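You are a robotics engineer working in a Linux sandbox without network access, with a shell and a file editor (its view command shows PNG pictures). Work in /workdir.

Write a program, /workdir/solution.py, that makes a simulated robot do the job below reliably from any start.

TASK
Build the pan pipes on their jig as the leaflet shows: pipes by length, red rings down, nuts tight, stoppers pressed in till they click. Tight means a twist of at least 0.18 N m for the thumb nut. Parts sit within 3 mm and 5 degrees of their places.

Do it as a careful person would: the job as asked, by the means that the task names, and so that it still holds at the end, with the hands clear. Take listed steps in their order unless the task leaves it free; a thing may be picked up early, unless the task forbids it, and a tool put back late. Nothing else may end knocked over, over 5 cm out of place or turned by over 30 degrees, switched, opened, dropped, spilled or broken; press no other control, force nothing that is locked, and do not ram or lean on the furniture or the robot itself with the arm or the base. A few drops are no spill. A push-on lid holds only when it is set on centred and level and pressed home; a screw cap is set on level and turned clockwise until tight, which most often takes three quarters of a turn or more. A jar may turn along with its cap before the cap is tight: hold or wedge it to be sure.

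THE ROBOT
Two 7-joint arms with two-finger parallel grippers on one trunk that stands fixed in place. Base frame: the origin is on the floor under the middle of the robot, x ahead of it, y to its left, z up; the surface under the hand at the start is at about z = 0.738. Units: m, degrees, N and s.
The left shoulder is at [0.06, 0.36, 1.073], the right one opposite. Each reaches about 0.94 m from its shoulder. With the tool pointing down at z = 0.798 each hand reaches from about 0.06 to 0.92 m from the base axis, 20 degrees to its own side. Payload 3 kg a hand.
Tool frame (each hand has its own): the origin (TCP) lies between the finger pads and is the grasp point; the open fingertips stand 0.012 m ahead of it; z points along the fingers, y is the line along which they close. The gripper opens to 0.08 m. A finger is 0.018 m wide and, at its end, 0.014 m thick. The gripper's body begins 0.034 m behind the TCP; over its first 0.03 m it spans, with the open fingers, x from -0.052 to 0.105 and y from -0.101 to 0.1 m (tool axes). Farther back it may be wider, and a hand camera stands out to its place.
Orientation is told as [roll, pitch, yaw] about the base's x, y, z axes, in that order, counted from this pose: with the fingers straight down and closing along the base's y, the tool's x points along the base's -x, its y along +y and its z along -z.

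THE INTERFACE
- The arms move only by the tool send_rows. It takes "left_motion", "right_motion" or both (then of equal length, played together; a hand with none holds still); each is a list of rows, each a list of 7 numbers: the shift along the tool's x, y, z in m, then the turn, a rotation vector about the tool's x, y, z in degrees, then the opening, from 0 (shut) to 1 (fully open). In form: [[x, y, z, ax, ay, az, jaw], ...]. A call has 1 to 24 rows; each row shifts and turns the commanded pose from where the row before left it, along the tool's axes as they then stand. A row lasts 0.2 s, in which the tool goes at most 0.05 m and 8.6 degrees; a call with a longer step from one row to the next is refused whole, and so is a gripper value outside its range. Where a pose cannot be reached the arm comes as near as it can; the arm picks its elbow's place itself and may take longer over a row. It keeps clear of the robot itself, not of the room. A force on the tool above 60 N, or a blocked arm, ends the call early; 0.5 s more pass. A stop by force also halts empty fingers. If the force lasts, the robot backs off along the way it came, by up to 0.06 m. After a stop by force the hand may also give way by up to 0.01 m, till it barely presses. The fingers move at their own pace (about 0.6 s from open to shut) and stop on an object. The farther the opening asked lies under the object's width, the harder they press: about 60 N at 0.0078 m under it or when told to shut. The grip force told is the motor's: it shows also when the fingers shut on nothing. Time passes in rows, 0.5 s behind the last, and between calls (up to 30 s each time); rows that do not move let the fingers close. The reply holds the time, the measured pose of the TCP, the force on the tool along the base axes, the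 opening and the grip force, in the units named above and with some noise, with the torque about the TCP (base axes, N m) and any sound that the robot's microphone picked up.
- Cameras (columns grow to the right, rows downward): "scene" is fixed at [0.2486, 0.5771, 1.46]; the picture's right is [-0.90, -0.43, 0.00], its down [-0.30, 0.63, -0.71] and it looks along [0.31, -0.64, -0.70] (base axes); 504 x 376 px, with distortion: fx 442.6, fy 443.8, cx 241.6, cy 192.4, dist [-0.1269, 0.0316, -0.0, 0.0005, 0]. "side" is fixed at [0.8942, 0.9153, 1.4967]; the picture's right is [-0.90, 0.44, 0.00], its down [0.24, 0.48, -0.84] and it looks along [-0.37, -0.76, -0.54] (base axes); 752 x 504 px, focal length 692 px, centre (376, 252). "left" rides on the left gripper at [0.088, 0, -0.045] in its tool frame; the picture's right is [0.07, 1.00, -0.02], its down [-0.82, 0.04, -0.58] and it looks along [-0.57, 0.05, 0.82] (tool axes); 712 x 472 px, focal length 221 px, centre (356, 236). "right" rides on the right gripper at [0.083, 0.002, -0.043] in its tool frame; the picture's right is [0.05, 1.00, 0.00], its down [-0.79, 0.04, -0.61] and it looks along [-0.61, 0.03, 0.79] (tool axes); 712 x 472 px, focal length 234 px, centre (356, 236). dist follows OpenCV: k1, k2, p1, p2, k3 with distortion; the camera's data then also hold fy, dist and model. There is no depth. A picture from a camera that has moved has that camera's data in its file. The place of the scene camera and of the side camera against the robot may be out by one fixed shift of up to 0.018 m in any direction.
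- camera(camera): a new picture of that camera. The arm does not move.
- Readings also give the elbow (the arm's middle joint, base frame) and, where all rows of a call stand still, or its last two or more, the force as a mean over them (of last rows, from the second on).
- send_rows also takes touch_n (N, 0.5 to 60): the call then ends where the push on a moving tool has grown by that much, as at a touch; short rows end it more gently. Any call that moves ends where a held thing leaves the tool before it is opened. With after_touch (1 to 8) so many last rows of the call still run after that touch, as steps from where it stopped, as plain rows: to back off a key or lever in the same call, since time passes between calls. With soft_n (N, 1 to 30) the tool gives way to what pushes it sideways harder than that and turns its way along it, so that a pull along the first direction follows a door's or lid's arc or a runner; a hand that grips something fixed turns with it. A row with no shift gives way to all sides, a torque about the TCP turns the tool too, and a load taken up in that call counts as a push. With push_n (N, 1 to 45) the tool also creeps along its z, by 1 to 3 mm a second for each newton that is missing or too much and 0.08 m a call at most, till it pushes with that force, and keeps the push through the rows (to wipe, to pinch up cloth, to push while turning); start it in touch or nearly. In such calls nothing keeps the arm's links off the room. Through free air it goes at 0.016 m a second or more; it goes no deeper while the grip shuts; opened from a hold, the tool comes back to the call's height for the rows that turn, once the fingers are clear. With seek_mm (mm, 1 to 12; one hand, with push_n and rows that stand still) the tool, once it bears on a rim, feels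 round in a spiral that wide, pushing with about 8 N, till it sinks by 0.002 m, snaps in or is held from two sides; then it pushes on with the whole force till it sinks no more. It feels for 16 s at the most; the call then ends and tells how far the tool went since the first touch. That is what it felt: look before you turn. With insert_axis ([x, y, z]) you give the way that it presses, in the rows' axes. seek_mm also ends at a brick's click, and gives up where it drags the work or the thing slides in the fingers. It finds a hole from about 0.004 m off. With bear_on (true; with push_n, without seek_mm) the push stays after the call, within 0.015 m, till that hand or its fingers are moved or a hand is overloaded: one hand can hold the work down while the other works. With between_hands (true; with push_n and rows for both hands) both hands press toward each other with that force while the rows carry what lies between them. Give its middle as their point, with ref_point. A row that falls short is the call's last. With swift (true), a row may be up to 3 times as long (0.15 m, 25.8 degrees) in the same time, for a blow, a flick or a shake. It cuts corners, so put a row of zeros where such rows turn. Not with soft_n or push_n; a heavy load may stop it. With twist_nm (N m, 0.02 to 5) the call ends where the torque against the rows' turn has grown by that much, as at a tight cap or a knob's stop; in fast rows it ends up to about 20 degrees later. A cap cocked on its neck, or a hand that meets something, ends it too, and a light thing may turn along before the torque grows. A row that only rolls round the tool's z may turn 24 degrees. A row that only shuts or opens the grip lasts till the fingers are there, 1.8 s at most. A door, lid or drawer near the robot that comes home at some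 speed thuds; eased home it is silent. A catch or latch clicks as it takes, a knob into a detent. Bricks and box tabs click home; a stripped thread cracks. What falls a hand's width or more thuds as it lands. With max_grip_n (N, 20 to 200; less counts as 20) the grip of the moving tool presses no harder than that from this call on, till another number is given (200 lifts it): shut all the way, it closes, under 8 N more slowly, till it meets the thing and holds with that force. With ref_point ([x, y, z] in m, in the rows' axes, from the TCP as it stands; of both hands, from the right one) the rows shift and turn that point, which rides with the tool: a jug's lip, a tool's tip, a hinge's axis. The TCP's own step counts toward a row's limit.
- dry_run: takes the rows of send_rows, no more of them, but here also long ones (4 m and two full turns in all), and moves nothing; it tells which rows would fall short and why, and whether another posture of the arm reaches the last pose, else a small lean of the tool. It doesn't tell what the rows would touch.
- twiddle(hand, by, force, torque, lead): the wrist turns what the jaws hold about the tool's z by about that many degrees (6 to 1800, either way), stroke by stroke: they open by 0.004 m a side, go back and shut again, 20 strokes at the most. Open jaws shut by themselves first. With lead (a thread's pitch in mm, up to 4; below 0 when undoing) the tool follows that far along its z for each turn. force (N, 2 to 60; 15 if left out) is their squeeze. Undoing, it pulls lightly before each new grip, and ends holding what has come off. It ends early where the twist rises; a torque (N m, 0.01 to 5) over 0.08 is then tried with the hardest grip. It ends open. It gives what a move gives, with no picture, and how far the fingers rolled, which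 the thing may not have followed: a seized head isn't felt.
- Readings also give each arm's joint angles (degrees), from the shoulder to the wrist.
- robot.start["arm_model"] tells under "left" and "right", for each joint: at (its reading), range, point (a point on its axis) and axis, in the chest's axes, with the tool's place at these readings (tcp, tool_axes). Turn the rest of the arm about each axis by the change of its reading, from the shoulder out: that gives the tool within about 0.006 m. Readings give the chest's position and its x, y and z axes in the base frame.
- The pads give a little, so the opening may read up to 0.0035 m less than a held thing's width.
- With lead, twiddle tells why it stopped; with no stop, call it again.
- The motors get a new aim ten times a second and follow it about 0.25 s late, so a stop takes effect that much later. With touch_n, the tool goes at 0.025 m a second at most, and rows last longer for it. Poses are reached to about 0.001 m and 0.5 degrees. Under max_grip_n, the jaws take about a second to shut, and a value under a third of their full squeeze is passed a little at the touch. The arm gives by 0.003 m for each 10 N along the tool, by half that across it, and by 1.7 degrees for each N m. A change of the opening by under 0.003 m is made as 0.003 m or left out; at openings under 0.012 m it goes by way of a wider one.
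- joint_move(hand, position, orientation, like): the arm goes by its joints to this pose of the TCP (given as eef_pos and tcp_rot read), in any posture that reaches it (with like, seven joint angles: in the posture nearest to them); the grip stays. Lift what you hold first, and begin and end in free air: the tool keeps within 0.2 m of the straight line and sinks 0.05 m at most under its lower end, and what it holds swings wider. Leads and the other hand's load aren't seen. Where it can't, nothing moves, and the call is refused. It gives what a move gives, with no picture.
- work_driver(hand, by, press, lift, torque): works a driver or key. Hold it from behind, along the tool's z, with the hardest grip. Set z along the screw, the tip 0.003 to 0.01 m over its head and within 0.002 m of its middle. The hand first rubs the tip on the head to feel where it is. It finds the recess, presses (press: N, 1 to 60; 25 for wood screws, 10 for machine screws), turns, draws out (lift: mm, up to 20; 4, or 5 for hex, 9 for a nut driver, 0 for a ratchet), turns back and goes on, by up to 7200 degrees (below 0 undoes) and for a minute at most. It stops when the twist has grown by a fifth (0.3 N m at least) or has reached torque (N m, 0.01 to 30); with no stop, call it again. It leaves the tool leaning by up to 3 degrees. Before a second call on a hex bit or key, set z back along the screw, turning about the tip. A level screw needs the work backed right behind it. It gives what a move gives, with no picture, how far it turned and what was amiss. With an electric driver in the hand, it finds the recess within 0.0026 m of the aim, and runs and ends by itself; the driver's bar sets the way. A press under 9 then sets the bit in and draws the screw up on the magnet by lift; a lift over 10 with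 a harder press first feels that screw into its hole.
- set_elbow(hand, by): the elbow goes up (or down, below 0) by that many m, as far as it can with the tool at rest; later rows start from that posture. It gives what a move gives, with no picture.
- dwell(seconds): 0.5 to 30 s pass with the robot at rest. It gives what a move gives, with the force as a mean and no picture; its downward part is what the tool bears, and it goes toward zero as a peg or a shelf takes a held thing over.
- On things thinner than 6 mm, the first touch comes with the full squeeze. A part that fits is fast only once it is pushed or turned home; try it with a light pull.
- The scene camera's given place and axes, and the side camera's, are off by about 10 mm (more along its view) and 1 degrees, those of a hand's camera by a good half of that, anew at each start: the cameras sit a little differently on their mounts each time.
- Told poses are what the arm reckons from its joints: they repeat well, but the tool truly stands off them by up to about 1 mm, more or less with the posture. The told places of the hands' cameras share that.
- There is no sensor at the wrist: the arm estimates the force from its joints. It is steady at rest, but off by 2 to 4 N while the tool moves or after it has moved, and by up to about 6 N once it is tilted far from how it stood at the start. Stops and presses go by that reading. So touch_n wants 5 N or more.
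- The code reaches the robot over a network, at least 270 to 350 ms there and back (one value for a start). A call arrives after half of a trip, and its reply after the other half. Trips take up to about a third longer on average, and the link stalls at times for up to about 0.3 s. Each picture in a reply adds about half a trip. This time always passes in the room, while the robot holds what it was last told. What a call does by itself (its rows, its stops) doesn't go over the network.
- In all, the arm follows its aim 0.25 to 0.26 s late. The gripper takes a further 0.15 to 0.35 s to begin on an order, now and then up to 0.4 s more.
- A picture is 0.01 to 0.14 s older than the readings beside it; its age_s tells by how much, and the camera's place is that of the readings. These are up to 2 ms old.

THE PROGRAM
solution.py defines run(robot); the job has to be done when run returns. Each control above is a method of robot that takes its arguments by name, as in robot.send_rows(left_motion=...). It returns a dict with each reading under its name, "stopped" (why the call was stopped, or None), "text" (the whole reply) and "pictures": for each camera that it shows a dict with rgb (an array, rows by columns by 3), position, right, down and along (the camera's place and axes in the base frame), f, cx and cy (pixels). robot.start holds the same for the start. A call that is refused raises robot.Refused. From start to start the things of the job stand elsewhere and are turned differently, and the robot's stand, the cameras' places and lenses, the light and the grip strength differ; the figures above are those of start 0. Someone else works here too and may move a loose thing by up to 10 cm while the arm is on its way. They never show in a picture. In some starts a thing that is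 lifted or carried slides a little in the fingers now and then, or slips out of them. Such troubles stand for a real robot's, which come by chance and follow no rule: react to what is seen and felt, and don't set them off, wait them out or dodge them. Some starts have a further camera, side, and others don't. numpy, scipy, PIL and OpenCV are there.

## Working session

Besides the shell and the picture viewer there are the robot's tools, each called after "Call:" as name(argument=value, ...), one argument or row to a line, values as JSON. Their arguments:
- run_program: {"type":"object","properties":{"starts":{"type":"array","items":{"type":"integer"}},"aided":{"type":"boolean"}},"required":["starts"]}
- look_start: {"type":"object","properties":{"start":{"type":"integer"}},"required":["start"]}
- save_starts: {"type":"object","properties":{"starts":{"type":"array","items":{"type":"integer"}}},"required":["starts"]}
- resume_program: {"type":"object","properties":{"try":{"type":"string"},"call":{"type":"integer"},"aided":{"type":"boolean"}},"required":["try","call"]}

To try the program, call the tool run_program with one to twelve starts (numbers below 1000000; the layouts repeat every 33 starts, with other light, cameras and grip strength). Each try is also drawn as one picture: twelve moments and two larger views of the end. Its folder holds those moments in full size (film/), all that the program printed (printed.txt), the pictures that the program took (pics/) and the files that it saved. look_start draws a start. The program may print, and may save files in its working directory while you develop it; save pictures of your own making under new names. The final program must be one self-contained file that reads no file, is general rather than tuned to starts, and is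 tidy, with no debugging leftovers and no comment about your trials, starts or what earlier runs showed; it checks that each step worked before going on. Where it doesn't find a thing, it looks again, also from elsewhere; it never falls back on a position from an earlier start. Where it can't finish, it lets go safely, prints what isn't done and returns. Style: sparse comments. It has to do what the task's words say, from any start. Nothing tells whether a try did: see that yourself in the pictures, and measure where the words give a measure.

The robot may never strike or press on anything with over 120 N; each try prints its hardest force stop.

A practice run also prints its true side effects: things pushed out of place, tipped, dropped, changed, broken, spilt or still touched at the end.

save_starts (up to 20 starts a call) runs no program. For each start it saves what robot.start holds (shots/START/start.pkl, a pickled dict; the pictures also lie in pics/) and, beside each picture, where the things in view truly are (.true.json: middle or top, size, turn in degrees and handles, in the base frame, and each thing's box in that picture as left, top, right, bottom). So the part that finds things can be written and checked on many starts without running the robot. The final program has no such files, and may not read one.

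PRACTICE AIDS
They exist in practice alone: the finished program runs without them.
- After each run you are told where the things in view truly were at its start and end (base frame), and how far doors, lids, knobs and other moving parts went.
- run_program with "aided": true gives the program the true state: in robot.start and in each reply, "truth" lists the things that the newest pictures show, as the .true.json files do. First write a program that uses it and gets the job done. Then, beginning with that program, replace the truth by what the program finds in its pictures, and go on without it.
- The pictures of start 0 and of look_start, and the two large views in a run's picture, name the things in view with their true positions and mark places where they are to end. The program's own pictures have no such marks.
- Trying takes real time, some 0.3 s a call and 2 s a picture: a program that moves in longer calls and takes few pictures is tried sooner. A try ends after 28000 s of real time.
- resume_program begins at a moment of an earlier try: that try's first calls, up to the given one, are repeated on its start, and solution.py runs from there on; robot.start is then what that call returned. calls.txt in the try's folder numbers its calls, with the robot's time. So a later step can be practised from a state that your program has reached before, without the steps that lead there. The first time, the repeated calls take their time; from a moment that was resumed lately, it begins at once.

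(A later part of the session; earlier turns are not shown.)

```bash
cd /workdir/src; cat c_bench.py
```

```text
def family(kind):
    return 'pipe' if kind in PIPES else kind.split()[-1]


def stance(thing):
    """1 if it stands, 0 if it lies, -1 if it stands on its head."""
    return round(thing.T[2, 2] * .8)


def leans(thing):
    return thing.radius > 30 and abs(thing.T[2, 2]) < .985


def doubt_of(thing, shift):
    if family(thing.kind) == 'band':
        return shift, shift, 2, 0 if thing.T[2, 2] > .998 else 3 * shift, 1, shift / 3
    if not stance(thing):
        return shift, shift, 0, 0, 0, shift * 110 / thing.height
    return shift, shift, 0, 0, 0, 0


class Bench:
    """What is known of the work. The tray's x runs to the robot's left and its y toward the robot."""
    SURE = {'band': .36, 'nut': .52, 'pipe': .38, 'stopper': .33, 'jig': .3}
    CLEAR = 1.35

    def __init__(self, rings):
        self.rings, self.scale, self.mat = rings, rings.scale, rings.T[2, 3]
        self.fixed = [rings, self.make('pegs', rings.T)]
        self.jig = self.make('jig', rings.T @ pose([0, -102.4 * self.scale, 0]))
        self.built, self.loose, self.held = [self.jig], [], []

    def make(self, kind, T):
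        return Thing(kind, T, self.scale)

    @property
    def things(self):
        return self.fixed + self.built + self.loose

    @property
    def missing(self):
        kinds = [thing.kind for thing in self.things + self.held]
        return [kind for kind, count in KIT.items() if kinds.count(kind) < count]

    def ground(self, point):
        x, y, _ = self.rings.local(point)
        return self.mat - 10 * (abs(x) > 400 or not -200 < y < 115)

    def covers(self, point):
        x, y, _ = self.rings.local(point)
        return abs(x) < 500 and -245 < y < 175

    def bears(self, foot):
        under, over = np.min([thing.distance(foot + np.outer((0, 4), UP)) for thing in [self.rings, *self.built[:3]]], 0)
        return over > 1 and under < 1.5 or abs(foot[2] - self.ground(foot)) < 1 and self.jig.distance(foot[None])[0] > 7

    def spots(self, view, uv, height):
        """Where a point may be that is seen at uv and lies that high over the table, the mat or a part of the work."""
        points = [view.on_level(uv, self.mat + (level + height) * self.scale) for level in LEVELS]
        return [point for point in points if self.bears(point - UP * height * self.scale)]

    def laid(self, kind, point, at, yaw=0., pitch=0.):
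        return self.make(kind, pose(point, yaw, pitch) @ pose(-UP * at * self.scale))

    def discs(self, view, height, *rims):
        return view.discs(self.rings.T @ pose(UP * height * self.scale), (510, 270), *rims)

    def best_views(self, thing, views):
        traces = sorted((Trace([thing], view, self.things) for view in views), key=lambda trace: -trace.weight.sum())
        return [trace.view for trace in traces if trace.share > .4][:3]

    def evidence(self, thing, views, level=0):
        return sum(Trace([thing], view, self.things).evidence(level) for view in views)

    def variants(self, thing):
        """What looks like the thing in part: a pipe of another length, a band that lies some holes farther on."""
        shifts = HOLES_X[:7] - HOLES_X[3] if family(thing.kind) == 'band' else [0]
        return [self.make(kind, thing.T @ pose([shift * self.scale, 0, 0]))
                for kind in KIT if family(kind) == family(thing.kind) for shift in shifts]

    def best_variant(self, thing, views):
        fit([thing], views, doubt_of(thing, 3), self.things)
        thing = max(self.variants(thing), key=lambda variant: self.evidence(variant, views))
        return -self.evidence(thing, views), [thing]

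    def guess_bands(self, view, views):
        for T in find_rows(*self.discs(view, 17, (8.95 * self.scale, 0, -1)), HOLES_X * self.scale, 3):
            band = self.make('plain band', T @ pose(-UP * BAND_THICK))
            if self.is_free(band) and (best := self.best_views(band, views)):
                yield self.best_variant(band, best)

    def guess_nuts(self, view, views):
        for level in (0, POCKET_FLOOR, BAND_TOP)[:len(views)]:
            for point in find_discs(*self.discs(view, level + NUT_HEIGHT, (12 * self.scale, 1, 1), (2.7, 0, -1)), .35, 14):
                spots = self.spots(view, view.project(point), NUT_HEIGHT)
                yield norm(view.eye - point), [self.laid('nut', spot, NUT_HEIGHT) for spot in spots if abs(spot - point)[2] < 18]

    def guess_stoppers(self, view, _):
        for uv in find_blobs(view, view.levels[0][1][..., GREEN], self.mat, 7, .25, 60):
            yield norm(view.eye - view.on_level(uv, self.mat)), self.stopper_readings(view, uv)

    def stopper_readings(self, view, uv):
        stances = (8, 93, range(0, 360, 30)), (15.7, 0, [0]), (6.6, 180, [0])
        return [self.laid('stopper', spot, 15.5, yaw, pitch)
                for height, pitch, yaws in stances for spot in self.spots(view, uv, height) for yaw in yaws]

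    def guess_pipes(self, view, views):
        """Mouths under which this view and another one show cane."""
        for kind, level in itertools.product(set(PIPES) & set(self.missing), (0, POCKET_FLOOR, BAND_TOP)[:len(self.built)]):
            for point in find_discs(*self.discs(view, level + PIPES[kind], (6.1 * self.scale, 0, -1)), .65, 30):
                for spot in self.spots(view, view.project(point), PIPES[kind]):
                    pipe = self.laid(kind, spot, PIPES[kind])
                    axis = pipe.world(np.linspace(12, PIPES[kind] - 4, 8)[:, None] * UP)
                    if (abs(spot - point)[2] < 18 and view.shows_wood(axis) and sum(other.shows_wood(axis) for other in views) > 1
                            and self.is_free(pipe) and self.evidence(pipe, [view]) > 3
                            and len(best := self.best_views(pipe, views)) > 1 and self.evidence(pipe, best) > 8):
                        yield self.best_variant(pipe, best)

    def is_free(self, thing):
        """Whether the thing has room; it may have knocked small loose things away, and a pipe may stand in the bands."""
        core, margins = thing.solids[:, :3], {('pipe', 'pipe'): 6.5}
        if thing.kind in PIPES and leans(thing):
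            core = np.linspace(8, thing.height - 8, 12)[:, None] * UP
        else:
            margins['pipe', 'band'] = -np.inf
        others = [other for other in self.loose if other.radius > 30 or thing.radius < 30]
        for other in self.built + others + [self.rings] * (thing.kind == 'nut'):
            if (norm(other.middle - thing.middle) < other.radius + thing.radius
                    and min(*other.distance(thing.world(core)), *thing.distance(other.middle[None]))
                    < margins.get((family(thing.kind), family(other.kind)), 2)):
                return False
        return self.covers(thing.middle) and thing.cloud()[:, 2].min() > self.ground(thing.middle) - 10

    def best_reading(self, rivals, views):
        rivals = sorted(rivals, key=lambda thing: -self.evidence(thing, views, 1))[:4]
        scores = {thing: fit([thing], views, doubt_of(thing, 2), self.things) for thing in rivals}
        best = max(rivals, key=lambda thing: self.evidence(thing, views))
        return scores[best] / self.SURE[family(best.kind)], best

    def add(self, thing):
        if thing.kind in self.missing and self.is_free(thing):
            self.loose.append(thing)

    def adopt(self, guesses, views, least):
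        """Takes the best reading of each guess: the clear ones in their rank's order first, then the faint ones."""
        found = []
        for _, rivals in sorted(guesses, key=lambda guess: guess[0]):
            rivals = list(filter(self.is_free, rivals)) if {t.kind for t in rivals} & set(self.missing) else []
            if rivals and (best := self.best_views(rivals[0], views)):
                found.append(self.best_reading(rivals, best))
                if found[-1][0] > self.CLEAR:
                    self.add(found[-1][1])
        for clearness, thing in sorted(found, key=lambda pair: -pair[0]):
            if clearness > least:
                self.add(thing)

    def search(self, views, hasty=False):
        """Looks for what is missing in the views; if hasty, only for what the last one shows clearly."""
        for name, guess in (('pipe', self.guess_pipes), ('band', self.guess_bands), ('stopper', self.guess_stoppers),
                            ('nut', self.guess_nuts)):
            if name in map(family, self.missing):
                self.adopt((place for view in views[-hasty:] for place in guess(view, views)), views, self.CLEAR if hasty else 1)

    def fallen_bands(self, kind, views):
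        """Breeds poses in which all views show a band's colours, and fits those to the edges that match them best."""
        marks = [(x, y, 6, 0) for x in (*spaced(9) * 145, 141, -141) for y in (11, -11)]
        marks = np.array(marks + [(x, 0, z, 1) for x in (POST_X, -POST_X) for z in range(18, 45, 5) if kind == 'post band'])
        random, tints = np.random.default_rng(len(views)), [view.tints(self.things) for view in views]
        for middle in (-200, 0, 200):
            genes = random.normal((middle, -30, 20, 0, 0, 0), (90, 90, 20, 14, 3, 60), (30000, 6))
            for spread in np.geomspace(5, 1, 9):
                turns = Rotation.from_euler('ZYX', genes[:, 3:], degrees=True).as_matrix()
                points = self.rings.world(genes[:, None, :3] + (marks[:, :3] - 6 * UP) @ turns.transpose(0, 2, 1))
                scores = sum(sample(blur(tint, spread * .7), view.project(points)) for view, tint in zip(views, tints))
                scores = scores[:, range(len(marks)), marks[:, 3].astype(int)].sum(1) * (points[..., 2].min(1) > self.mat - 10)
                best = genes[np.argsort(-scores)[:200]]
                genes = random.normal(np.repeat(best, 20, 0), spread * np.array([3, 1, 1.5, .5, .5, 4]))
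            bands = [self.make(kind, pose(self.rings.world(gene[:3]), gene[3] + heading(self.rings.T[:3, 0]), gene[4], gene[5] + roll)
                               @ pose(-6 * UP))
                     for gene in best[:8] for roll in ((0, 12, -12) if kind == 'post band' else range(0, 360, 15))]
            for band in sorted(bands, key=lambda band: -self.evidence(band, views, 1))[:4]:
                fit([band], views, (3, 2, 3, 8, 2, 1), self.things, pose(band.world(6 * UP), heading(band.T[:3, 0])), 3)
                yield band

    def red_spots(self, views):
        """Points in free space that look red in two views or more, each with a view that shows it."""
        found, images = [], [blur(view.redness, 1.5) for view in views]
        for view in views:
            for uv in find_blobs(view, view.redness, self.mat, 3, .03, 25):
                points = np.array([view.on_level(uv, self.mat + z) for z in range(-4, 96, 2)])
                red = np.abs([sample(image, other.project(points)) for other, image in zip(views, images)])
                i = np.sqrt(red).sum(0).argmax()
                if (self.covers(points[i]) and (red[:, i] > .015).sum() > 1 and all(norm(point - points[i]) > 6 for point, _ in found)
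                        and all(thing.distance(points[[i]])[0] > 4 for thing in self.things)):
                    found.append((points[i], view))
        return found

    def fallen_pipes(self, kind, views):
        ways = [(yaw, pitch) for pitch in range(6, 127, 6) for yaw in np.arange(0, 360, 3 / np.sin(np.radians(pitch)))]
        axis = np.linspace(15, PIPES[kind] - 5, 8)[:, None] * UP
        for point, view in self.red_spots(views):
            pipes = [self.laid(kind, point, 5.3, *way) for way in ways]
            pipes = [pipe for pipe in pipes if view.shows_wood(pipe.world(axis)) and self.is_free(pipe)]
            pipes = sorted(pipes, key=lambda pipe: -self.evidence(pipe, [view], 1))[:30]
            best = self.best_views(pipes[0], views) if pipes else []
            for pipe in sorted(pipes, key=lambda pipe: -self.evidence(pipe, best, 1))[:4 * (len(best) > 1)]:
                fit([pipe], best, (4, 3, 3, 2, 4, 0), self.things, pipe.T @ pose(UP * pipe.height / 2), 3)
                pipe.T = pose(pipe.T[:3, 3], heading(pipe.T[:3, 2]), np.degrees(np.arccos(pipe.T[2, 2])))
                ring, *cane = sample(blur(view.redness, 1.5), view.project([point, *pipe.world(axis)]))
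                if ring > 3 * np.median(cane):
                    yield pipe

    def search_fallen(self, views):
        """Looks for missing bands and pipes in any pose."""
        for kind in self.missing:
            if guess := {'band': self.fallen_bands, 'pipe': self.fallen_pipes}.get(family(kind)):
                things = [t for thing in guess(kind, views) for t in self.variants(thing) if t.kind in self.missing and self.is_free(t)]
                self.adopt([(0, sorted(things, key=lambda thing: -self.evidence(thing, views))[:1])], views, 1.1)

    def check(self, view):
        """Follows the loose things that the view shows well. Forgets and returns those that are gone."""
        gone = []
        for thing in list(self.loose):
            sight = view.eye - thing.middle
            if not 100 < norm(sight) < 380 or unit(sight)[2] < .7 or Trace([thing], view, self.things).share < .55:
                continue
            self.loose.remove(thing)
            seen = max((t for t in self.variants(thing) if t.kind == thing.kind), key=lambda t: self.evidence(t, [view], 1))
            clearness, seen = self.best_reading([seen, self.make(thing.kind, thing.T)][:1 + apart(seen.T, thing.T, 1, 1)], [view])
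            if thing.kind == 'stopper' and norm(sight) < 220:
                rivals = self.stopper_readings(view, view.project(seen.world([0, 0, 15.5])))
                clearness, seen = self.best_reading([seen] + rivals, [view])
            thing.T = seen.T
            (self.loose if clearness > .85 else gone).append(thing)
        return gone

    def move_work(self, motion):
        for thing in self.built:
            thing.T = motion @ thing.T

    def follow_work(self, views):
        """Fits the upper band on the jig, or else the jig, and moves the rest of the work with it."""
        mark = self.built[:3][-1]
        seen = self.make(mark.kind, mark.T)
        score = fit([seen], views, (1.5, 1.5, .7 * (mark is not self.jig), 0, 0, .5), set(self.things) - {mark}, rounds=3)
        if score > self.SURE[family(mark.kind)]:
            self.move_work(seen.T @ inv(mark.T))
            return True
        return False

    def follow_top(self, thing, x, views):
        """Measures the top of a post or of a pipe in the jig; the holes of the upper band leave both some play."""
        radius, mouths = (PIPE_RADIUS, thing.holes) if thing.kind in PIPES else (2.8, [])
        top = Thing(thing.kind, thing.T, self.scale, (np.array([rod(x, 0, radius, (thing.height - 25, thing.height))]), mouths))
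        spread = 1.2, 1.2, .7 * (thing.kind in PIPES), 0, 0, 0
        if fit([top], views, spread, set(self.things) - {thing}, rounds=3) > self.SURE['jig']:
            thing.T = top.T

    def follow_tip(self, pipe, view, pivot):
        """Tilts a held pipe about the pivot so that its red ring lies where the view shows it, if it does."""
        facing = np.radians(heading(pipe.local(view.eye)))
        ring = around(facing + 1.3 * spaced(15)) * PIPE_RADIUS + 5.3 * UP
        ring = ring[view.shows(pipe.world(ring), self.things)]
        if len(ring) < 10:
            return False
        shifts = np.array(list(itertools.product(np.arange(-12, 12, .2), np.arange(-6, 6, .2), [0])))
        scores = sample(view.redness, view.project(pipe.world(ring + shifts[:, None]))).mean(1)
        if scores.max() > .04:
            old, new = unit(pipe.world([5.3 * UP, 5.3 * UP + shifts[scores.argmax()]]) - pivot)
            pipe.T = twist([*pivot, *np.degrees(np.cross(old, new))]) @ pose(-pivot) @ pipe.T
        return True

    def is_seated(self, thing, view):
        """False only if the view shows the thing's place, but not the thing."""
        seen, others = self.make(thing.kind, thing.T), set(self.things) - {thing}
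        score = fit([seen], [view], (1.2, 1.2, 1.5, 0, 0, 0), others)
        return (score > .75 * self.SURE[family(thing.kind)] and norm(seen.middle - thing.middle) < 6
                or Trace([thing], view, others).share < .25)

    def find_work(self, view):
        """Searches the view for a jig that has been moved."""
        trace, shifts = Trace([self.jig], view, self.things, self.jig.T), range(-120, 121, 8)
        steps = np.array([(x, y, 0, 0, 0, yaw, 0) for x in shifts for y in shifts for yaw in range(-24, 25, 3)])
        trials = [self.make('jig', self.jig.T @ twist(step)) for step in steps[np.argsort(-trace.match(steps, 2))[:12]]]
        score, best = max(((fit([jig], [view], (5, 5, 0, 0, 0, 2)), jig) for jig in trials), key=lambda pair: pair[0])
        if score > self.SURE['jig']:
            self.move_work(best.T @ inv(self.jig.T))
        return score > self.SURE['jig']
```

```bash
cd /workdir/src; cat d_arm.py e_plan.py
```

```text
DOWNWARD = np.diag([-1., 1., -1., 1.])


class Trouble(Exception):
    """A step did not go as planned."""


class Slip(Trouble):
    """The load has left the fingers."""


class NoWay(Trouble):
    """There is no free way to a pose; nothing has moved."""


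def tool(at, yaw=0., pitch=0., roll=0.):
    """Tool pose; at yaw 0 the camera is on the robot's side, and a positive pitch raises it."""
    return pose(at, yaw, pitch, roll) @ DOWNWARD


def angles(T):
    return Rotation.from_matrix((T @ DOWNWARD)[:3, :3]).as_euler('ZYX', degrees=True)


def shifted(T, shift):
    return pose(shift) @ T


def lifted(T, height):
    """The tool pose that much higher; fingers that close aslant go along their pads."""
    way = UP - T[:3, 1] * T[2, 1] * (abs(T[2, 1]) > .1)
    return shifted(T, way * height / way[2])


def at_level(T, z):
    return shifted(T, UP * (z - T[2, 3]))


def between(a, b, step=45., turn=8.2, long_way=False):
    """Evenly spaced tool poses from a (left out) to b."""
    start, change = angles(a), wrap(angles(b) - angles(a))
    change[0] -= long_way * np.copysign(360, change[0])
    shift = b[:3, 3] - a[:3, 3]
    n = int(max(norm(shift) / step, norm(change) / turn)) + 1
    return [tool(a[:3, 3] + shift * i / n, *(start + change * i / n)) for i in range(1, n + 1)]


def through(*poses):
    return [T for a, b in zip(poses, poses[1:]) for T in between(a, b)]


def parking(rings, arm):
    return tool([335, 450 * arm.sign, rings.T[2, 3] + 360])


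def rows_for(poses, opening):
    steps = inv(poses[:-1]) @ poses[1:]
    turns = Rotation.from_matrix(steps[:, :3, :3]).as_rotvec(degrees=True)
    return np.c_[steps[:, :3, 3] / 1000, turns, [min(opening / 80, 1)] * len(steps)].round(7).tolist()


class Arm:
    def __init__(self, robot, side):
        self.robot, self.side, self.sign = robot, side, 1 if side == 'left' else -1
        self.shoulder = np.array([60., 360. * self.sign, 1073.])
        self.camera, self.reply = Camera(), robot.start
        self.aim, self.opening = self.T, self.gap
        self.load, self.grasp, self.snapped = None, None, False

    def read(self, name):
        return np.array(self.reply[f'{self.side}_{name}'], float)

    @property
    def T(self):
        return tool(self.read('eef_pos') * 1000, *self.read('tcp_rot')[::-1])

    @property
    def gap(self):
        return float(self.read('finger_gap')) * 1000

    def posture(self, poses):
        """For each tool pose, with the elbow up: how far it is inside the arm's limits, the wrist and its hinge."""
        poses = np.reshape(poses, (-1, 4, 4))
        x, z = poses[:, :3, 0], poses[:, :3, 2]
        flange = poses[:, :3, 3] - 207 * z - self.shoulder
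        forearm = unit(unit(flange * [1, 1, 0]) - UP)
        for _ in range(7):
            offset = unit(forearm - z * (forearm * z).sum(1, keepdims=True))
            wrist = flange - 88 * offset
            span, out = norm(wrist, axis=1), unit(wrist * [1, 1, 0])
            bend = np.arccos(np.clip((span ** 2 + 392.8 ** 2 - 326.6 ** 2) / (2 * 392.8 * span), -1, 1))
            rise = np.maximum(np.arcsin(wrist[:, 2] / span) - bend - np.radians(12.1), -1.5)[:, None]
            forearm = out * np.cos(rise) + UP * np.sin(rise)
        hinge = unit(np.cross(forearm, z))
        fifth = np.degrees(np.arccos(np.clip((hinge * np.cross(UP, out)).sum(1), -1, 1)))
        sixth = np.degrees(np.arccos(np.clip((forearm * z).sum(1), -1, 1)))
        seventh = heading([-(offset * x).sum(1), (np.cross(offset, x) * z).sum(1)])
        slack = np.min([(709 - span) / 2, (span - 165) / 5, 105 - fifth, 145 - sixth,
                        154 - np.abs(wrap(seventh + 45 * self.sign))], 0)
        return slack, wrist + self.shoulder, hinge

    def within_reach(self, T):
        """The pose, drawn toward the shoulder as far as the arm's length needs."""
        while norm(self.posture(T)[1] - self.shoulder) > 695:
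            T = shifted(T, unit((self.shoulder - T[:3, 3]) * [1, 1, 0]) * 4)
        return T

    def raised(self, T, level):
        """The pose, raised toward that level as far as the arm reaches."""
        poses = [at_level(T, z) for z in np.arange(level, T[2, 3], -10)] + [T]
        return next((high for high, slack in zip(poses, self.posture(poses)[0]) if slack > -1), T)

    def manages(self, poses):
        marks = [self.aim, *poses[::-(len(poses) // 24 + 1)][::-1]]
        return 'fall short' not in self.robot.dry_run(**{f'{self.side}_motion': rows_for(marks, self.opening)})['text']

    @property
    def twisted(self):
        return abs(self.read('joint angles')[2]) > 45

    def fold(self, goal):
        """Goes by the joints to a pose beside the shoulder, ending with the elbow up."""
        self.reply = self.robot.joint_move(hand=self.side, position=(goal[:3, 3] / 1000).tolist(),
                                           orientation=angles(goal)[::-1].tolist(), like=[-18, -50, 0, 156, 0, 75, -18])
        self.aim = self.T if self.reply['stopped'] else goal

    def send(self, poses, opening=None, rest=0, **options):
        """Runs through the poses, a row each, and tells whether the call was stopped."""
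        self.opening = self.opening if opening is None else opening
        poses = [self.aim, *poses]
        poses += poses[-1:] * rest
        rows = rows_for(poses, self.opening)
        self.aim = poses[-1]
        for i in range(0, len(rows), 24):
            self.reply = self.robot.send_rows(**{f'{self.side}_motion': rows[i:i + 24]}, **options)
            self.snapped |= any(sound in str(self.reply.get('heard')) for sound in ('snap', 'click'))
            if self.reply['stopped'] or i + 24 < len(rows) and apart(poses[i + 24], self.T, 15, 8):
                self.aim = self.T
                break
        if self.load:
            self.load.T = self.T @ self.grasp
            if self.gap < 5 or 'left the tool' in str(self.reply['stopped']):
                raise Slip(f'the {self.load.kind} slipped out of the fingers')
        return bool(self.reply['stopped'])

    def follow(self, poses, opening=None, rest=1, tolerance=25.):
        if self.send(poses, opening, rest):
            raise Trouble(f'the {self.side} arm was stopped: {self.reply["stopped"]}')
        if apart(self.aim, self.T, 3, 2):
            self.aim = self.T
        if apart(poses[-1], self.T, tolerance, tolerance / 2):
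            raise Trouble(f'the {self.side} arm fell short')

    def move(self, goal, step=45., opening=None, rest=1):
        self.follow(between(self.aim, goal, step), opening, rest)

    def settle(self, goal):
        """Comes down on a near goal and aims off by what the joints' friction leaves."""
        above = shifted(goal, 3 * UP)
        self.follow(between(self.aim, above, 10) + between(above, goal, 1.6), tolerance=5)
        self.send([shifted(self.aim @ inv(self.T) @ goal, -1.2 * UP)])

    def rise(self, height):
        self.move(lifted(self.aim, height), 8, rest=0)

    def descend(self, goal, beyond=0., forces=(6, 8)):
        """Goes down to the goal's level, or that far beyond, unless it touches something; tells how far above it ends."""
        for force in forces:
            depth, marks = self.height_over(goal) + beyond, [0.]
            while marks[-1] < depth:
                marks.append(min(marks[-1] + (4 if 5 < marks[-1] < depth - 10 else 1.4), depth))
            touched = self.send([lifted(self.aim, -mark) for mark in marks[1:]], touch_n=force)
            if not touched or self.height_over(goal) < 2:
                break
        return self.height_over(goal)

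    def height_over(self, goal):
        return self.T[2, 3] - goal[2, 3]

    def rub(self, radius):
        """Presses lightly and circles, so that a load that rests on the rim of its seat drops in."""
        low, shares = shifted(self.aim, -3 * UP), np.linspace(0, 1, 45)
        spiral = around(shares * 7 * np.pi) * radius * np.minimum(.3 + shares, 1)[:, None]
        self.send([shifted(low, shift) @ pose(yaw=.5 * np.sin(share * 4 * np.pi)) for shift, share in zip(spiral, shares)]
                  + [low], rest=1)
        self.aim = self.T

    def push(self, floor):
        """Presses ever harder until something snaps or the tool sinks under the floor, and tells the level that it reached."""
        start = self.T
        for force in (15, 25, 35, 45):
            self.send([shifted(self.aim, (start - self.T)[:3, 3] * [1, 1, 0])], rest=5, push_n=force)
            if self.snapped or self.T[2, 3] < floor:
                break
        else:
            self.send([shifted(self.aim, -3.5 * UP)], rest=3)
        level = self.T[2, 3]
        self.send(between(self.aim, shifted(self.aim, 50 * UP), 8), rest=1)
        self.aim = self.T
        return level

    def roll(self, angle, step, **options):
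        """Turns the tool clockwise about its own z and tells whether it was stopped."""
        count = int(abs(angle) / step) + 1
        return self.send([self.aim @ pose(yaw=angle * (i + 1) / count) for i in range(count)], **options)

    def wrench(self, angle):
        """Turns what stands between the open fingers with a hard grip, and tells the torque that ends as they open again."""
        opening = self.opening
        self.jaws(0, max_grip_n=55)
        self.roll(angle, 3.1, rest=1)
        held = self.read('ft_torque')[2]
        self.jaws(opening)
        return held - self.read('ft_torque')[2]

    def jaws(self, opening, rest=0, **options):
        self.send([], opening, rest + 1, **options)

    def look(self):
        picture = self.robot.camera(camera=self.side)['pictures'][self.side]
        return View(picture, self.camera, hand_thing(self.T, self.gap))
# hold: the tool's pose on the thing; builds: whether the thing can be built in when it is held so.
Style = namedtuple('Style', 'cost hold width builds')
Move = namedtuple('Move', 'cost arm thing hold width opening goal rest')
ALL_ROUND = np.array([pose(yaw=yaw) for yaw in range(0, 360, 15)])


@lru_cache
def styles(kind, scale, standing):
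    """The ways to take a thing in that stance, best first."""
    name, top, found = family(kind), Thing(kind, np.eye(4)).height * scale, []
    if name == 'band':
        for x, z in itertools.product(range(-92, 93, 23), (8, 10.5, 13.6)):
            found.append(Style(abs(x) / 8 + z / 2 - 4, tool([x, 0, z]), 28.6 * scale, abs(x) < 50))
        for x, yaw, (roll, z) in itertools.product(range(-92, 93, 23), (0, 180), ((90, 10.5), (15, 4), (15, 7.7), (30, 5), (45, 5))):
            width = around(np.radians(roll)) @ (28.6, BAND_THICK, 0) * scale
            found.append(Style(abs(x) / 8 + roll % 90 / 3, pose(UP * BAND_THICK / 2, roll=-roll) @ tool([x, 0, z], yaw), width, False))
        for x, pitch in itertools.product((POST_X, -POST_X), (-39, -54)) if kind == 'post band' and not standing else ():
            found.append(Style(0, tool([x * scale, 4, 29], -90, pitch), 11.5, False))
    elif name == 'nut':
        for pitch in (0, -20, -33):
            found.append(Style(-pitch, tool([0, 0, 14.3 - pitch / 14], 0, pitch), 24.6 * scale, not pitch))
    elif name == 'pipe' and standing:
        for (pitch, cost), depth in itertools.product(((0, 0), (-18, 2), (35, 8), (-35, 12)), (15, 5)):
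            found.append(Style(cost + 5 - depth / 3, tool([0, 0, top - depth], 0, pitch), 16.8 * scale, True))
    elif name == 'pipe':
        for depth in (14, 22):
            found.append(Style(0, tool([-8, 0, top - depth], 0, -45), 16.8 * scale, False))
        for z, yaw, pitch in itertools.product(np.linspace(5, top - 5, 9), (0, 180), (0, -20, 19, 28, 40)):
            hold = pose(pitch=-90) @ tool([z, 0, 5.6 + min(abs(pitch) / 9, 3)], yaw, pitch)
            found.append(Style(abs(z / top - .5) * 20 + abs(pitch) / 5, hold, 16.8 * scale, False))
    elif standing > 0:
        for pitch in (0, -15, -28, -33, -41):
            found.append(Style(-pitch / 2, tool([0, 0, 10.2 * scale + 13.4 - pitch / 9], 0, pitch), 16.6 * scale, True))
    elif standing < 0:
        for pitch in (-20, -28, -35):
            hold = pose(pitch=180) @ tool([0, 0, 16 - STOPPER_HEIGHT * scale], 0, pitch)
            found.append(Style(-pitch - 20, hold, 16.6 * scale, False))
    else:
        for pitch in (-48, -43):
            found.append(Style(0, tool([-8, 0, SHANK * scale + 9], 0, pitch), 16.6 * scale, True))
        for yaw, x, z, pitch in itertools.product(range(0, 360, 15), (0, -3, 3, -6, 6), (5.2, 14.4), (0, -12, -23, -35)):
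            level = pose(pitch=-93) @ pose([14 * scale, 0, 0], yaw)
            across = apply(inv(level), surface_points(kind) * scale)[:, 1]
            cost = abs(x) + (z - 5.2) * (3 + 2 * (yaw % 180 != 90)) - pitch / 5 + abs(wrap(2 * yaw)) / 60 + abs(wrap(4 * yaw)) / 25
            hold = level @ tool([x, (across.max() + across.min()) / 2, z - pitch / 9], 0, pitch)
            found.append(Style(cost, hold, np.ptp(across) + 1.2, False))
    return sorted(found, key=lambda style: style.cost)


def landings(thing, rest):
    """Poses in which the thing can be let go so that it comes to lie in the rest pose, best first."""
    if family(thing.kind) == 'band':
        rolls = (0, 15, -15, 55, -55)[:5 if thing.kind == 'plain band' else 3]
        return [rest @ pose([0, -14.3 * np.sign(roll), 0], roll=roll) @ pose([0, 14.3 * np.sign(roll), 0]) for roll in rolls]
    if stance(thing) < 0:
        rest = rest @ pose([-8.5, 0, 6], pitch=22) @ pose(-6 * UP)
    return [rest] if thing.kind in PIPES else [rest, shifted(rest, 14 * UP)]


def cheapest(options):
    return min(filter(None, options), key=lambda option: option[0], default=None)


class Room:
    """The obstacles for one arm, as points."""

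    def __init__(self, bench, arm, parked, ignore=()):
        self.bench, self.arm, self.laden = bench, arm, arm.load and arm.load not in ignore
        self.things = tuple(thing for thing in bench.things if thing not in [*ignore, arm.load])
        clouds = [thing.cloud((1.8 if thing in bench.loose else 1.3) if thing.kind in PIPES and stance(thing) else 1)
                  for thing in self.things]
        edge = [(x, y, 0) for x in range(-400, 401, 6) for y in (113, 107, 101, 95, 80, 60)]
        other_arm = parked[:3, 3] + list(itertools.product(range(-245, 116, 45), range(-140, 141, 40), range(-270, 361, 45)))
        self.points = np.vstack(clouds + [bench.rings.world(edge), other_arm])
        heights = range(0, 241, 20)
        self.bounds = bench.rings.world([(x, -258 - z / 2 * (abs(x) < 200), z) for x in range(-480, 481, 20) for z in heights]
                                        + [(x, y, z) for x in (480, -480) for y in range(-255, 150, 20) for z in heights])

    def gaps(self, poses, opening, points):
        """For each pose in turn, how far the hand, its load and the wrist stay from the points, up to 20."""
        bodies = [hand_thing(np.eye(4), opening)]
        if self.laden:
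            bodies.append(Thing(self.arm.load.kind, self.arm.grasp, self.arm.load.scale))
        for T, _, wrist, hinge in zip(poses, *self.arm.posture(poses)):
            offsets = points[points[:, 2] > wrist[2] - 150] - wrist
            found = [norm(offsets - np.outer(np.clip(offsets @ hinge, -70, 70), hinge), axis=1) - 60, [20]]
            for body in bodies:
                low, high = body.extents(T)
                near = points[((points > low.min(0) - 20) & (points < high.max(0) + 20)).all(1)]
                near = near[((near[:, None] > low - 20) & (near[:, None] < high + 20)).all(2).any(1)]
                found.append(body.distance(apply(inv(T), near)))
            yield np.concatenate(found).min()

    def costs(self, poses, opening):
        """How tight each pose is for the hand and the arm; infinite where it cannot be taken."""
        hand, slack = hand_thing(np.eye(4), opening), self.arm.posture(poses)[0]
        lows = np.array([hand.extents(T)[0][:, 2] for T in poses])
        fair = (slack > 0) & (lows[:, 0] > self.bench.mat + 2) & (lows.min(1) > [self.bench.ground(T[:3, 3]) - 1 for T in poses])
        costs = np.full(len(poses), np.inf)
        if fair.any():
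            gaps, bounds = (np.array(list(self.gaps(poses[fair], opening, p))) for p in (self.points, self.bounds))
            raised = self.arm.posture(shifted(poses[fair], 90 * UP))[0]
            reach = norm(poses[fair, :2, 3] - self.arm.shoulder[:2], axis=1)
            costs[fair] = (np.where(gaps > .3, 20 / (1 + np.abs(gaps)), np.inf) + 2 * np.maximum(10 - bounds, 0)
                           + 30 / (2 + slack[fair]) + np.maximum(2 - raised, 0) + np.maximum(300 - reach, 0) / 2)
        return costs

    def route(self, goal, opening, margin, bend, long_way, rises):
        """Up, across and down, by the first of the rises that the obstacles and the arm allow."""
        start, arm = self.arm.aim, self.arm
        side = unit(np.cross(UP, goal[:3, 3] - start[:3, 3] + [1e-3, 0, 0]))
        at_start, at_goal = self.gaps([start, goal], opening, self.points)
        least_slack = min(0, *arm.posture([start, goal])[0]) - 3
        for rise in rises:
            a, b = (arm.raised(T, max(start[2, 3], goal[2, 3]) + rise) for T in (start, goal))
            across = [a] + between(a, b, (12 if self.laden else 30) / (1 + bool(bend)), 4 if bend else 8.2, long_way)
            across = [shifted(T, side * bend * np.sin(share)) for T, share in zip(across, np.linspace(0, np.pi, len(across)))]
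            places = np.array(across)[:, :3, 3]
            needs = np.minimum(margin, at_goal - 1 + .3 * norm(places - b[:3, 3], axis=1))
            if margin < 8:
                needs = np.minimum(needs, at_start - 1 + .2 * norm(places - a[:3, 3], axis=1))
            if (arm.posture(across)[0].min() > least_slack and norm(np.diff(places, axis=0), axis=1).max() < 49
                    and all(gap > need for gap, need in zip(self.gaps(across, opening, self.points), needs))):
                up = between(start, a, 30) + [a] if apart(start, a, 1, 1) else []
                down = [b] + between(b, goal, 25) if apart(goal, b, 1, 1) else [goal]
                return up + across[1:-1] + between(across[-2], b, 12) + down

    def way_to(self, goal, opening):
        """The widest and straightest route; of the first few, one that the arm manages from its present posture."""
        shapes = itertools.product((15, 8, 4), (0, 70, -70, 140, -140), (False, True), (range(0, 261, 20), range(-180, 0, 30)))
        tried = []
        for route in itertools.islice(filter(None, (self.route(goal, opening, *shape) for shape in shapes)), 7):
            if self.arm.manages(route):
                return route
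            tried.append(route)
        if not tried:
            raise NoWay(f'no free way for the {self.arm.side} arm')
        return tried[0]


class Planner:
    def __init__(self, bench, arms):
        self.bench, self.arms = bench, arms
        self.random, self.whim, self.chosen = np.random.default_rng(0), 0., {}

    def partner(self, arm):
        return next(other for other in self.arms if other is not arm)

    def room(self, arm, *ignore):
        return Room(self.bench, arm, parking(self.bench.rings, self.partner(arm)), ignore)

    def choose(self, room, poses, opening, stride=np.inf):
        """The cheapest of the poses that point down, with its cost; after a failure the choice varies."""
        poses = poses[poses[:, 2, 2] < -.6]
        if not len(poses):
            return None
        turns = np.abs(wrap(heading(poses[:, :2, 1].T) - heading(room.arm.aim[:3, 1])))
        costs = (room.costs(poses, opening) + turns / 90 + np.abs(poses[:, 2, :2]) @ (3, 12)
                 + norm(poses[:, :3, 3] - room.arm.aim[:3, 3], axis=1) / stride + self.whim * self.random.random(len(poses)))
        return (costs.min(), poses[costs.argmin()]) if np.isfinite(costs.min()) else None

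    def recall(self, room, thing, poses, opening):
        """The choice among grips on the thing, made once for a plan; only on a long one may the fingers close aslant."""
        key = room.arm, room.things, poses.tobytes(), opening
        if key not in self.chosen:
            self.chosen[key] = self.choose(room, poses[np.abs(poses[:, 2, 1]) < (.7 if thing.radius > 30 else .06)], opening)
        return self.chosen[key]

    def sweep(self, arm, at, *ignore):
        """The yaw from which the hand can turn farthest clockwise about that point, and how far."""
        room, yaws = self.room(arm, *self.bench.built, *ignore), np.arange(0, 360, 10)
        poses = np.array([tool(at, yaw) for yaw in yaws])
        free = (arm.posture(poses)[0] > 0) & (np.array(list(room.gaps(poses, 34, room.points))) > 3)
        runs = [np.argmin([*np.roll(free[::-1], i + 1), False]) * 10 - 10 for i in range(len(yaws))]
        stroke = min(max(runs) // 30 * 30, 210)
        return yaws[np.argmax(runs)] - (max(runs) - stroke) / 2, stroke

    def picks(self, room, thing, holds, width):
        for extra, cost in ((3.5, 8), (6, 3), (12, 0)):
            best = self.recall(room, thing, thing.T @ holds, width + extra)
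            if not best:
                return
            yield best[0] + cost, best[1], width + extra

    def carry(self, things, target, building, ignore=()):
        """The best way for one arm to take one of the things to the target pose."""
        best = None
        for thing, arm in itertools.product(things, self.arms):
            room = self.room(arm, thing, *ignore)
            turns = ALL_ROUND[::12] if family(thing.kind) == 'band' else ALL_ROUND
            for style in styles(thing.kind, thing.scale, 0 if leans(thing) and not building else stance(thing)):
                if best and best.cost < style.cost + 4:
                    break
                holds = turns @ style.hold
                pick = (style.builds or not building) and cheapest(self.picks(room, thing, holds, style.width))
                if building and family(thing.kind) in ('pipe', 'stopper'):  # from the left, the longer pipes would hide it
                    holds = holds[holds[:, 1, 1] > -.8]
                goal = pick and self.recall(room, thing, target @ holds, style.width + 5)
                if goal and building and thing.kind == 'nut':
                    yaw, stroke = self.sweep(arm, goal[1][:3, 3], *ignore)
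                    goal = stroke >= 60 and (900 / stroke, tool(goal[1][:3, 3], yaw))
                if goal:
                    cost = style.cost + pick[0] + goal[0] + self.whim * self.random.random()
                    move = Move(cost, arm, thing, inv(thing.T) @ pick[1], style.width, pick[2], goal[1],
                                None if building else target)
                    best = cheapest([best, move])
        return best

    def rests(self, thing, flat, ignore=()):
        """Copies of the thing on free spots of the mat, lying on its side or standing."""
        bench = self.bench
        if family(thing.kind) == 'band':
            poses = [pose([x, y - 6 * flat, 7.6 + 14.3 * flat], roll=-90 * flat)
                     for x in (0, -60, 60, -165, 165) for y in (75, 70, 65)]
        else:
            spots = list(itertools.product((280, -280, 350, -350), () if flat else (-110, 10)))
            spots += itertools.product((0, -110, 110, -165, 165, -220, 220), (45, 65))
            poses = [pose([x, y, 8.1 * flat], yaw, flat * (93 if thing.kind == 'stopper' else 90))
                     @ pose(-UP * flat * thing.height / 2) for x, y in spots for yaw in (range(0, 360, 30) if flat else [0])]
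        others = np.vstack([other.cloud() for other in set(bench.things) - set(ignore) if other is not thing or thing.radius < 30])
        others = others[others[:, 2] > bench.mat + (9 if family(thing.kind) == 'band' else 0)]
        rests = [bench.make(thing.kind, bench.rings.T @ T) for T in poses]
        return [rest for rest in rests
                if rest.distance(others[norm(others - rest.middle, axis=1) < rest.radius + 20]).min(initial=20) > 16]

    def detour(self, things, seat, ignore):
        """A move that puts one of the things, which all lie alike, down where it can be taken anew and built in."""
        thing = things[0]
        onward = [move for rest in self.rests(thing, thing.kind == 'stopper' and stance(thing) < 1, ignore)
                  if (move := self.carry([rest], seat, True, [thing, *ignore]))]
        onward = [move.thing.T for move in sorted(onward, key=lambda move: move.cost)]
        if move := self.transfer(things, onward[:12], ignore):
            return move
        for rest in self.rests(thing, True, ignore) if leans(thing) else ():
            if (move := self.carry(things, rest.T, False, ignore)) and self.transfer([rest], onward[:3], [thing, *ignore]):
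                return move

    def transfer(self, things, rests, ignore):
        for targets in zip(*(landings(things[0], rest) for rest in rests)):
            for target, rest in zip(targets, rests):
                if move := self.carry(things, target, False, ignore):
                    return move._replace(rest=rest)

    def best_move(self, things, seat, ignore):
        best = self.carry(things, seat, True, ignore)
        for _, alike in itertools.groupby(sorted(things, key=stance), stance):
            if not best or best.cost > 30:
                best = cheapest([best, self.detour(list(alike), seat, ignore)])
        return best

    def clearing(self, things, seat, ignore):
        """A move that takes another loose thing out of the way to the things or their seat."""
        def nearness(other):
            return norm((np.array([seat[:3, 3]] + [thing.middle for thing in things]) - other.middle)[:, :2], axis=1).min()

        others = sorted((other for other in self.bench.loose if other not in things and nearness(other) < 220), key=nearness)
        if not self.best_move(things, seat, [*ignore, *others]):
            return None
        for other in others[::-1]:
            if self.best_move(things, seat, {*ignore, *others} - {other}):
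                others.remove(other)
        for other in others:
            rests = self.rests(other, stance(other) < 1)
            if move := self.transfer([other], [rest.T for rest in rests if nearness(rest) > 150], []):
                return move

    def strokes(self, pipe, seat):
        """Strokes of the shut fingers, against its end or on top of it, that slide a lying pipe out past the jig's end."""
        jig = self.bench.jig
        ends = jig.local(pipe.world(np.outer((0, pipe.height), UP)))
        for tail, lead in (ends, ends[::-1]):
            way, out = np.diag(np.sign([lead[0] - tail[0], tail[1], 0]))[:2]
            length = 200 - lead @ way
            if length < 15:
                continue
            rest = self.bench.make(pipe.kind, shifted(pipe.T, jig.T[:3, :3] @ way * length))
            risk = length / 10 + 3 * max((lead - tail) @ out, 0) + 40 * (not self.best_move([rest], seat, [pipe]))
            for arm, pitch, aside, (ahead, up, stroke, cost), guided in itertools.product(
                    self.arms, (0, -9, -16), (0, 6), ((-24, 8.5, length + 9, 0), (15, 20, 50, 30)), (True, False)):
                start = tail + ahead * way + aside * out + up * UP
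                end = start + stroke * way - 1.5 * UP + guided * out * min(58 - start @ out, 0) * min(stroke / 150, 1)
                yaw = heading(jig.T[:3, :3] @ -out)
                poses = np.array([tool(at, yaw, pitch) for at in jig.world(np.linspace(start, end, 8))])
                small = [thing for thing in self.bench.loose if thing.radius < 30]
                cost += risk - 10 * guided + self.room(arm, pipe).costs(poses[:1], 0)[0] + self.whim * self.random.random()
                if np.isfinite(cost) and np.isfinite(cost := cost + self.room(arm, pipe, *small).costs(poses, 0).max()):
                    yield Move(cost, arm, pipe, inv(pipe.T) @ poses[0], 0, 0, poses[-1], rest.T)

    def plan(self, kind, seat, *ignore):
        self.chosen.clear()
        things = [thing for thing in self.bench.loose if thing.kind == kind]
        return (self.best_move(things, seat, ignore) or self.clearing(things, seat, ignore)
                or cheapest(move for thing in things if kind in PIPES and not stance(thing) for move in self.strokes(thing, seat)))
```

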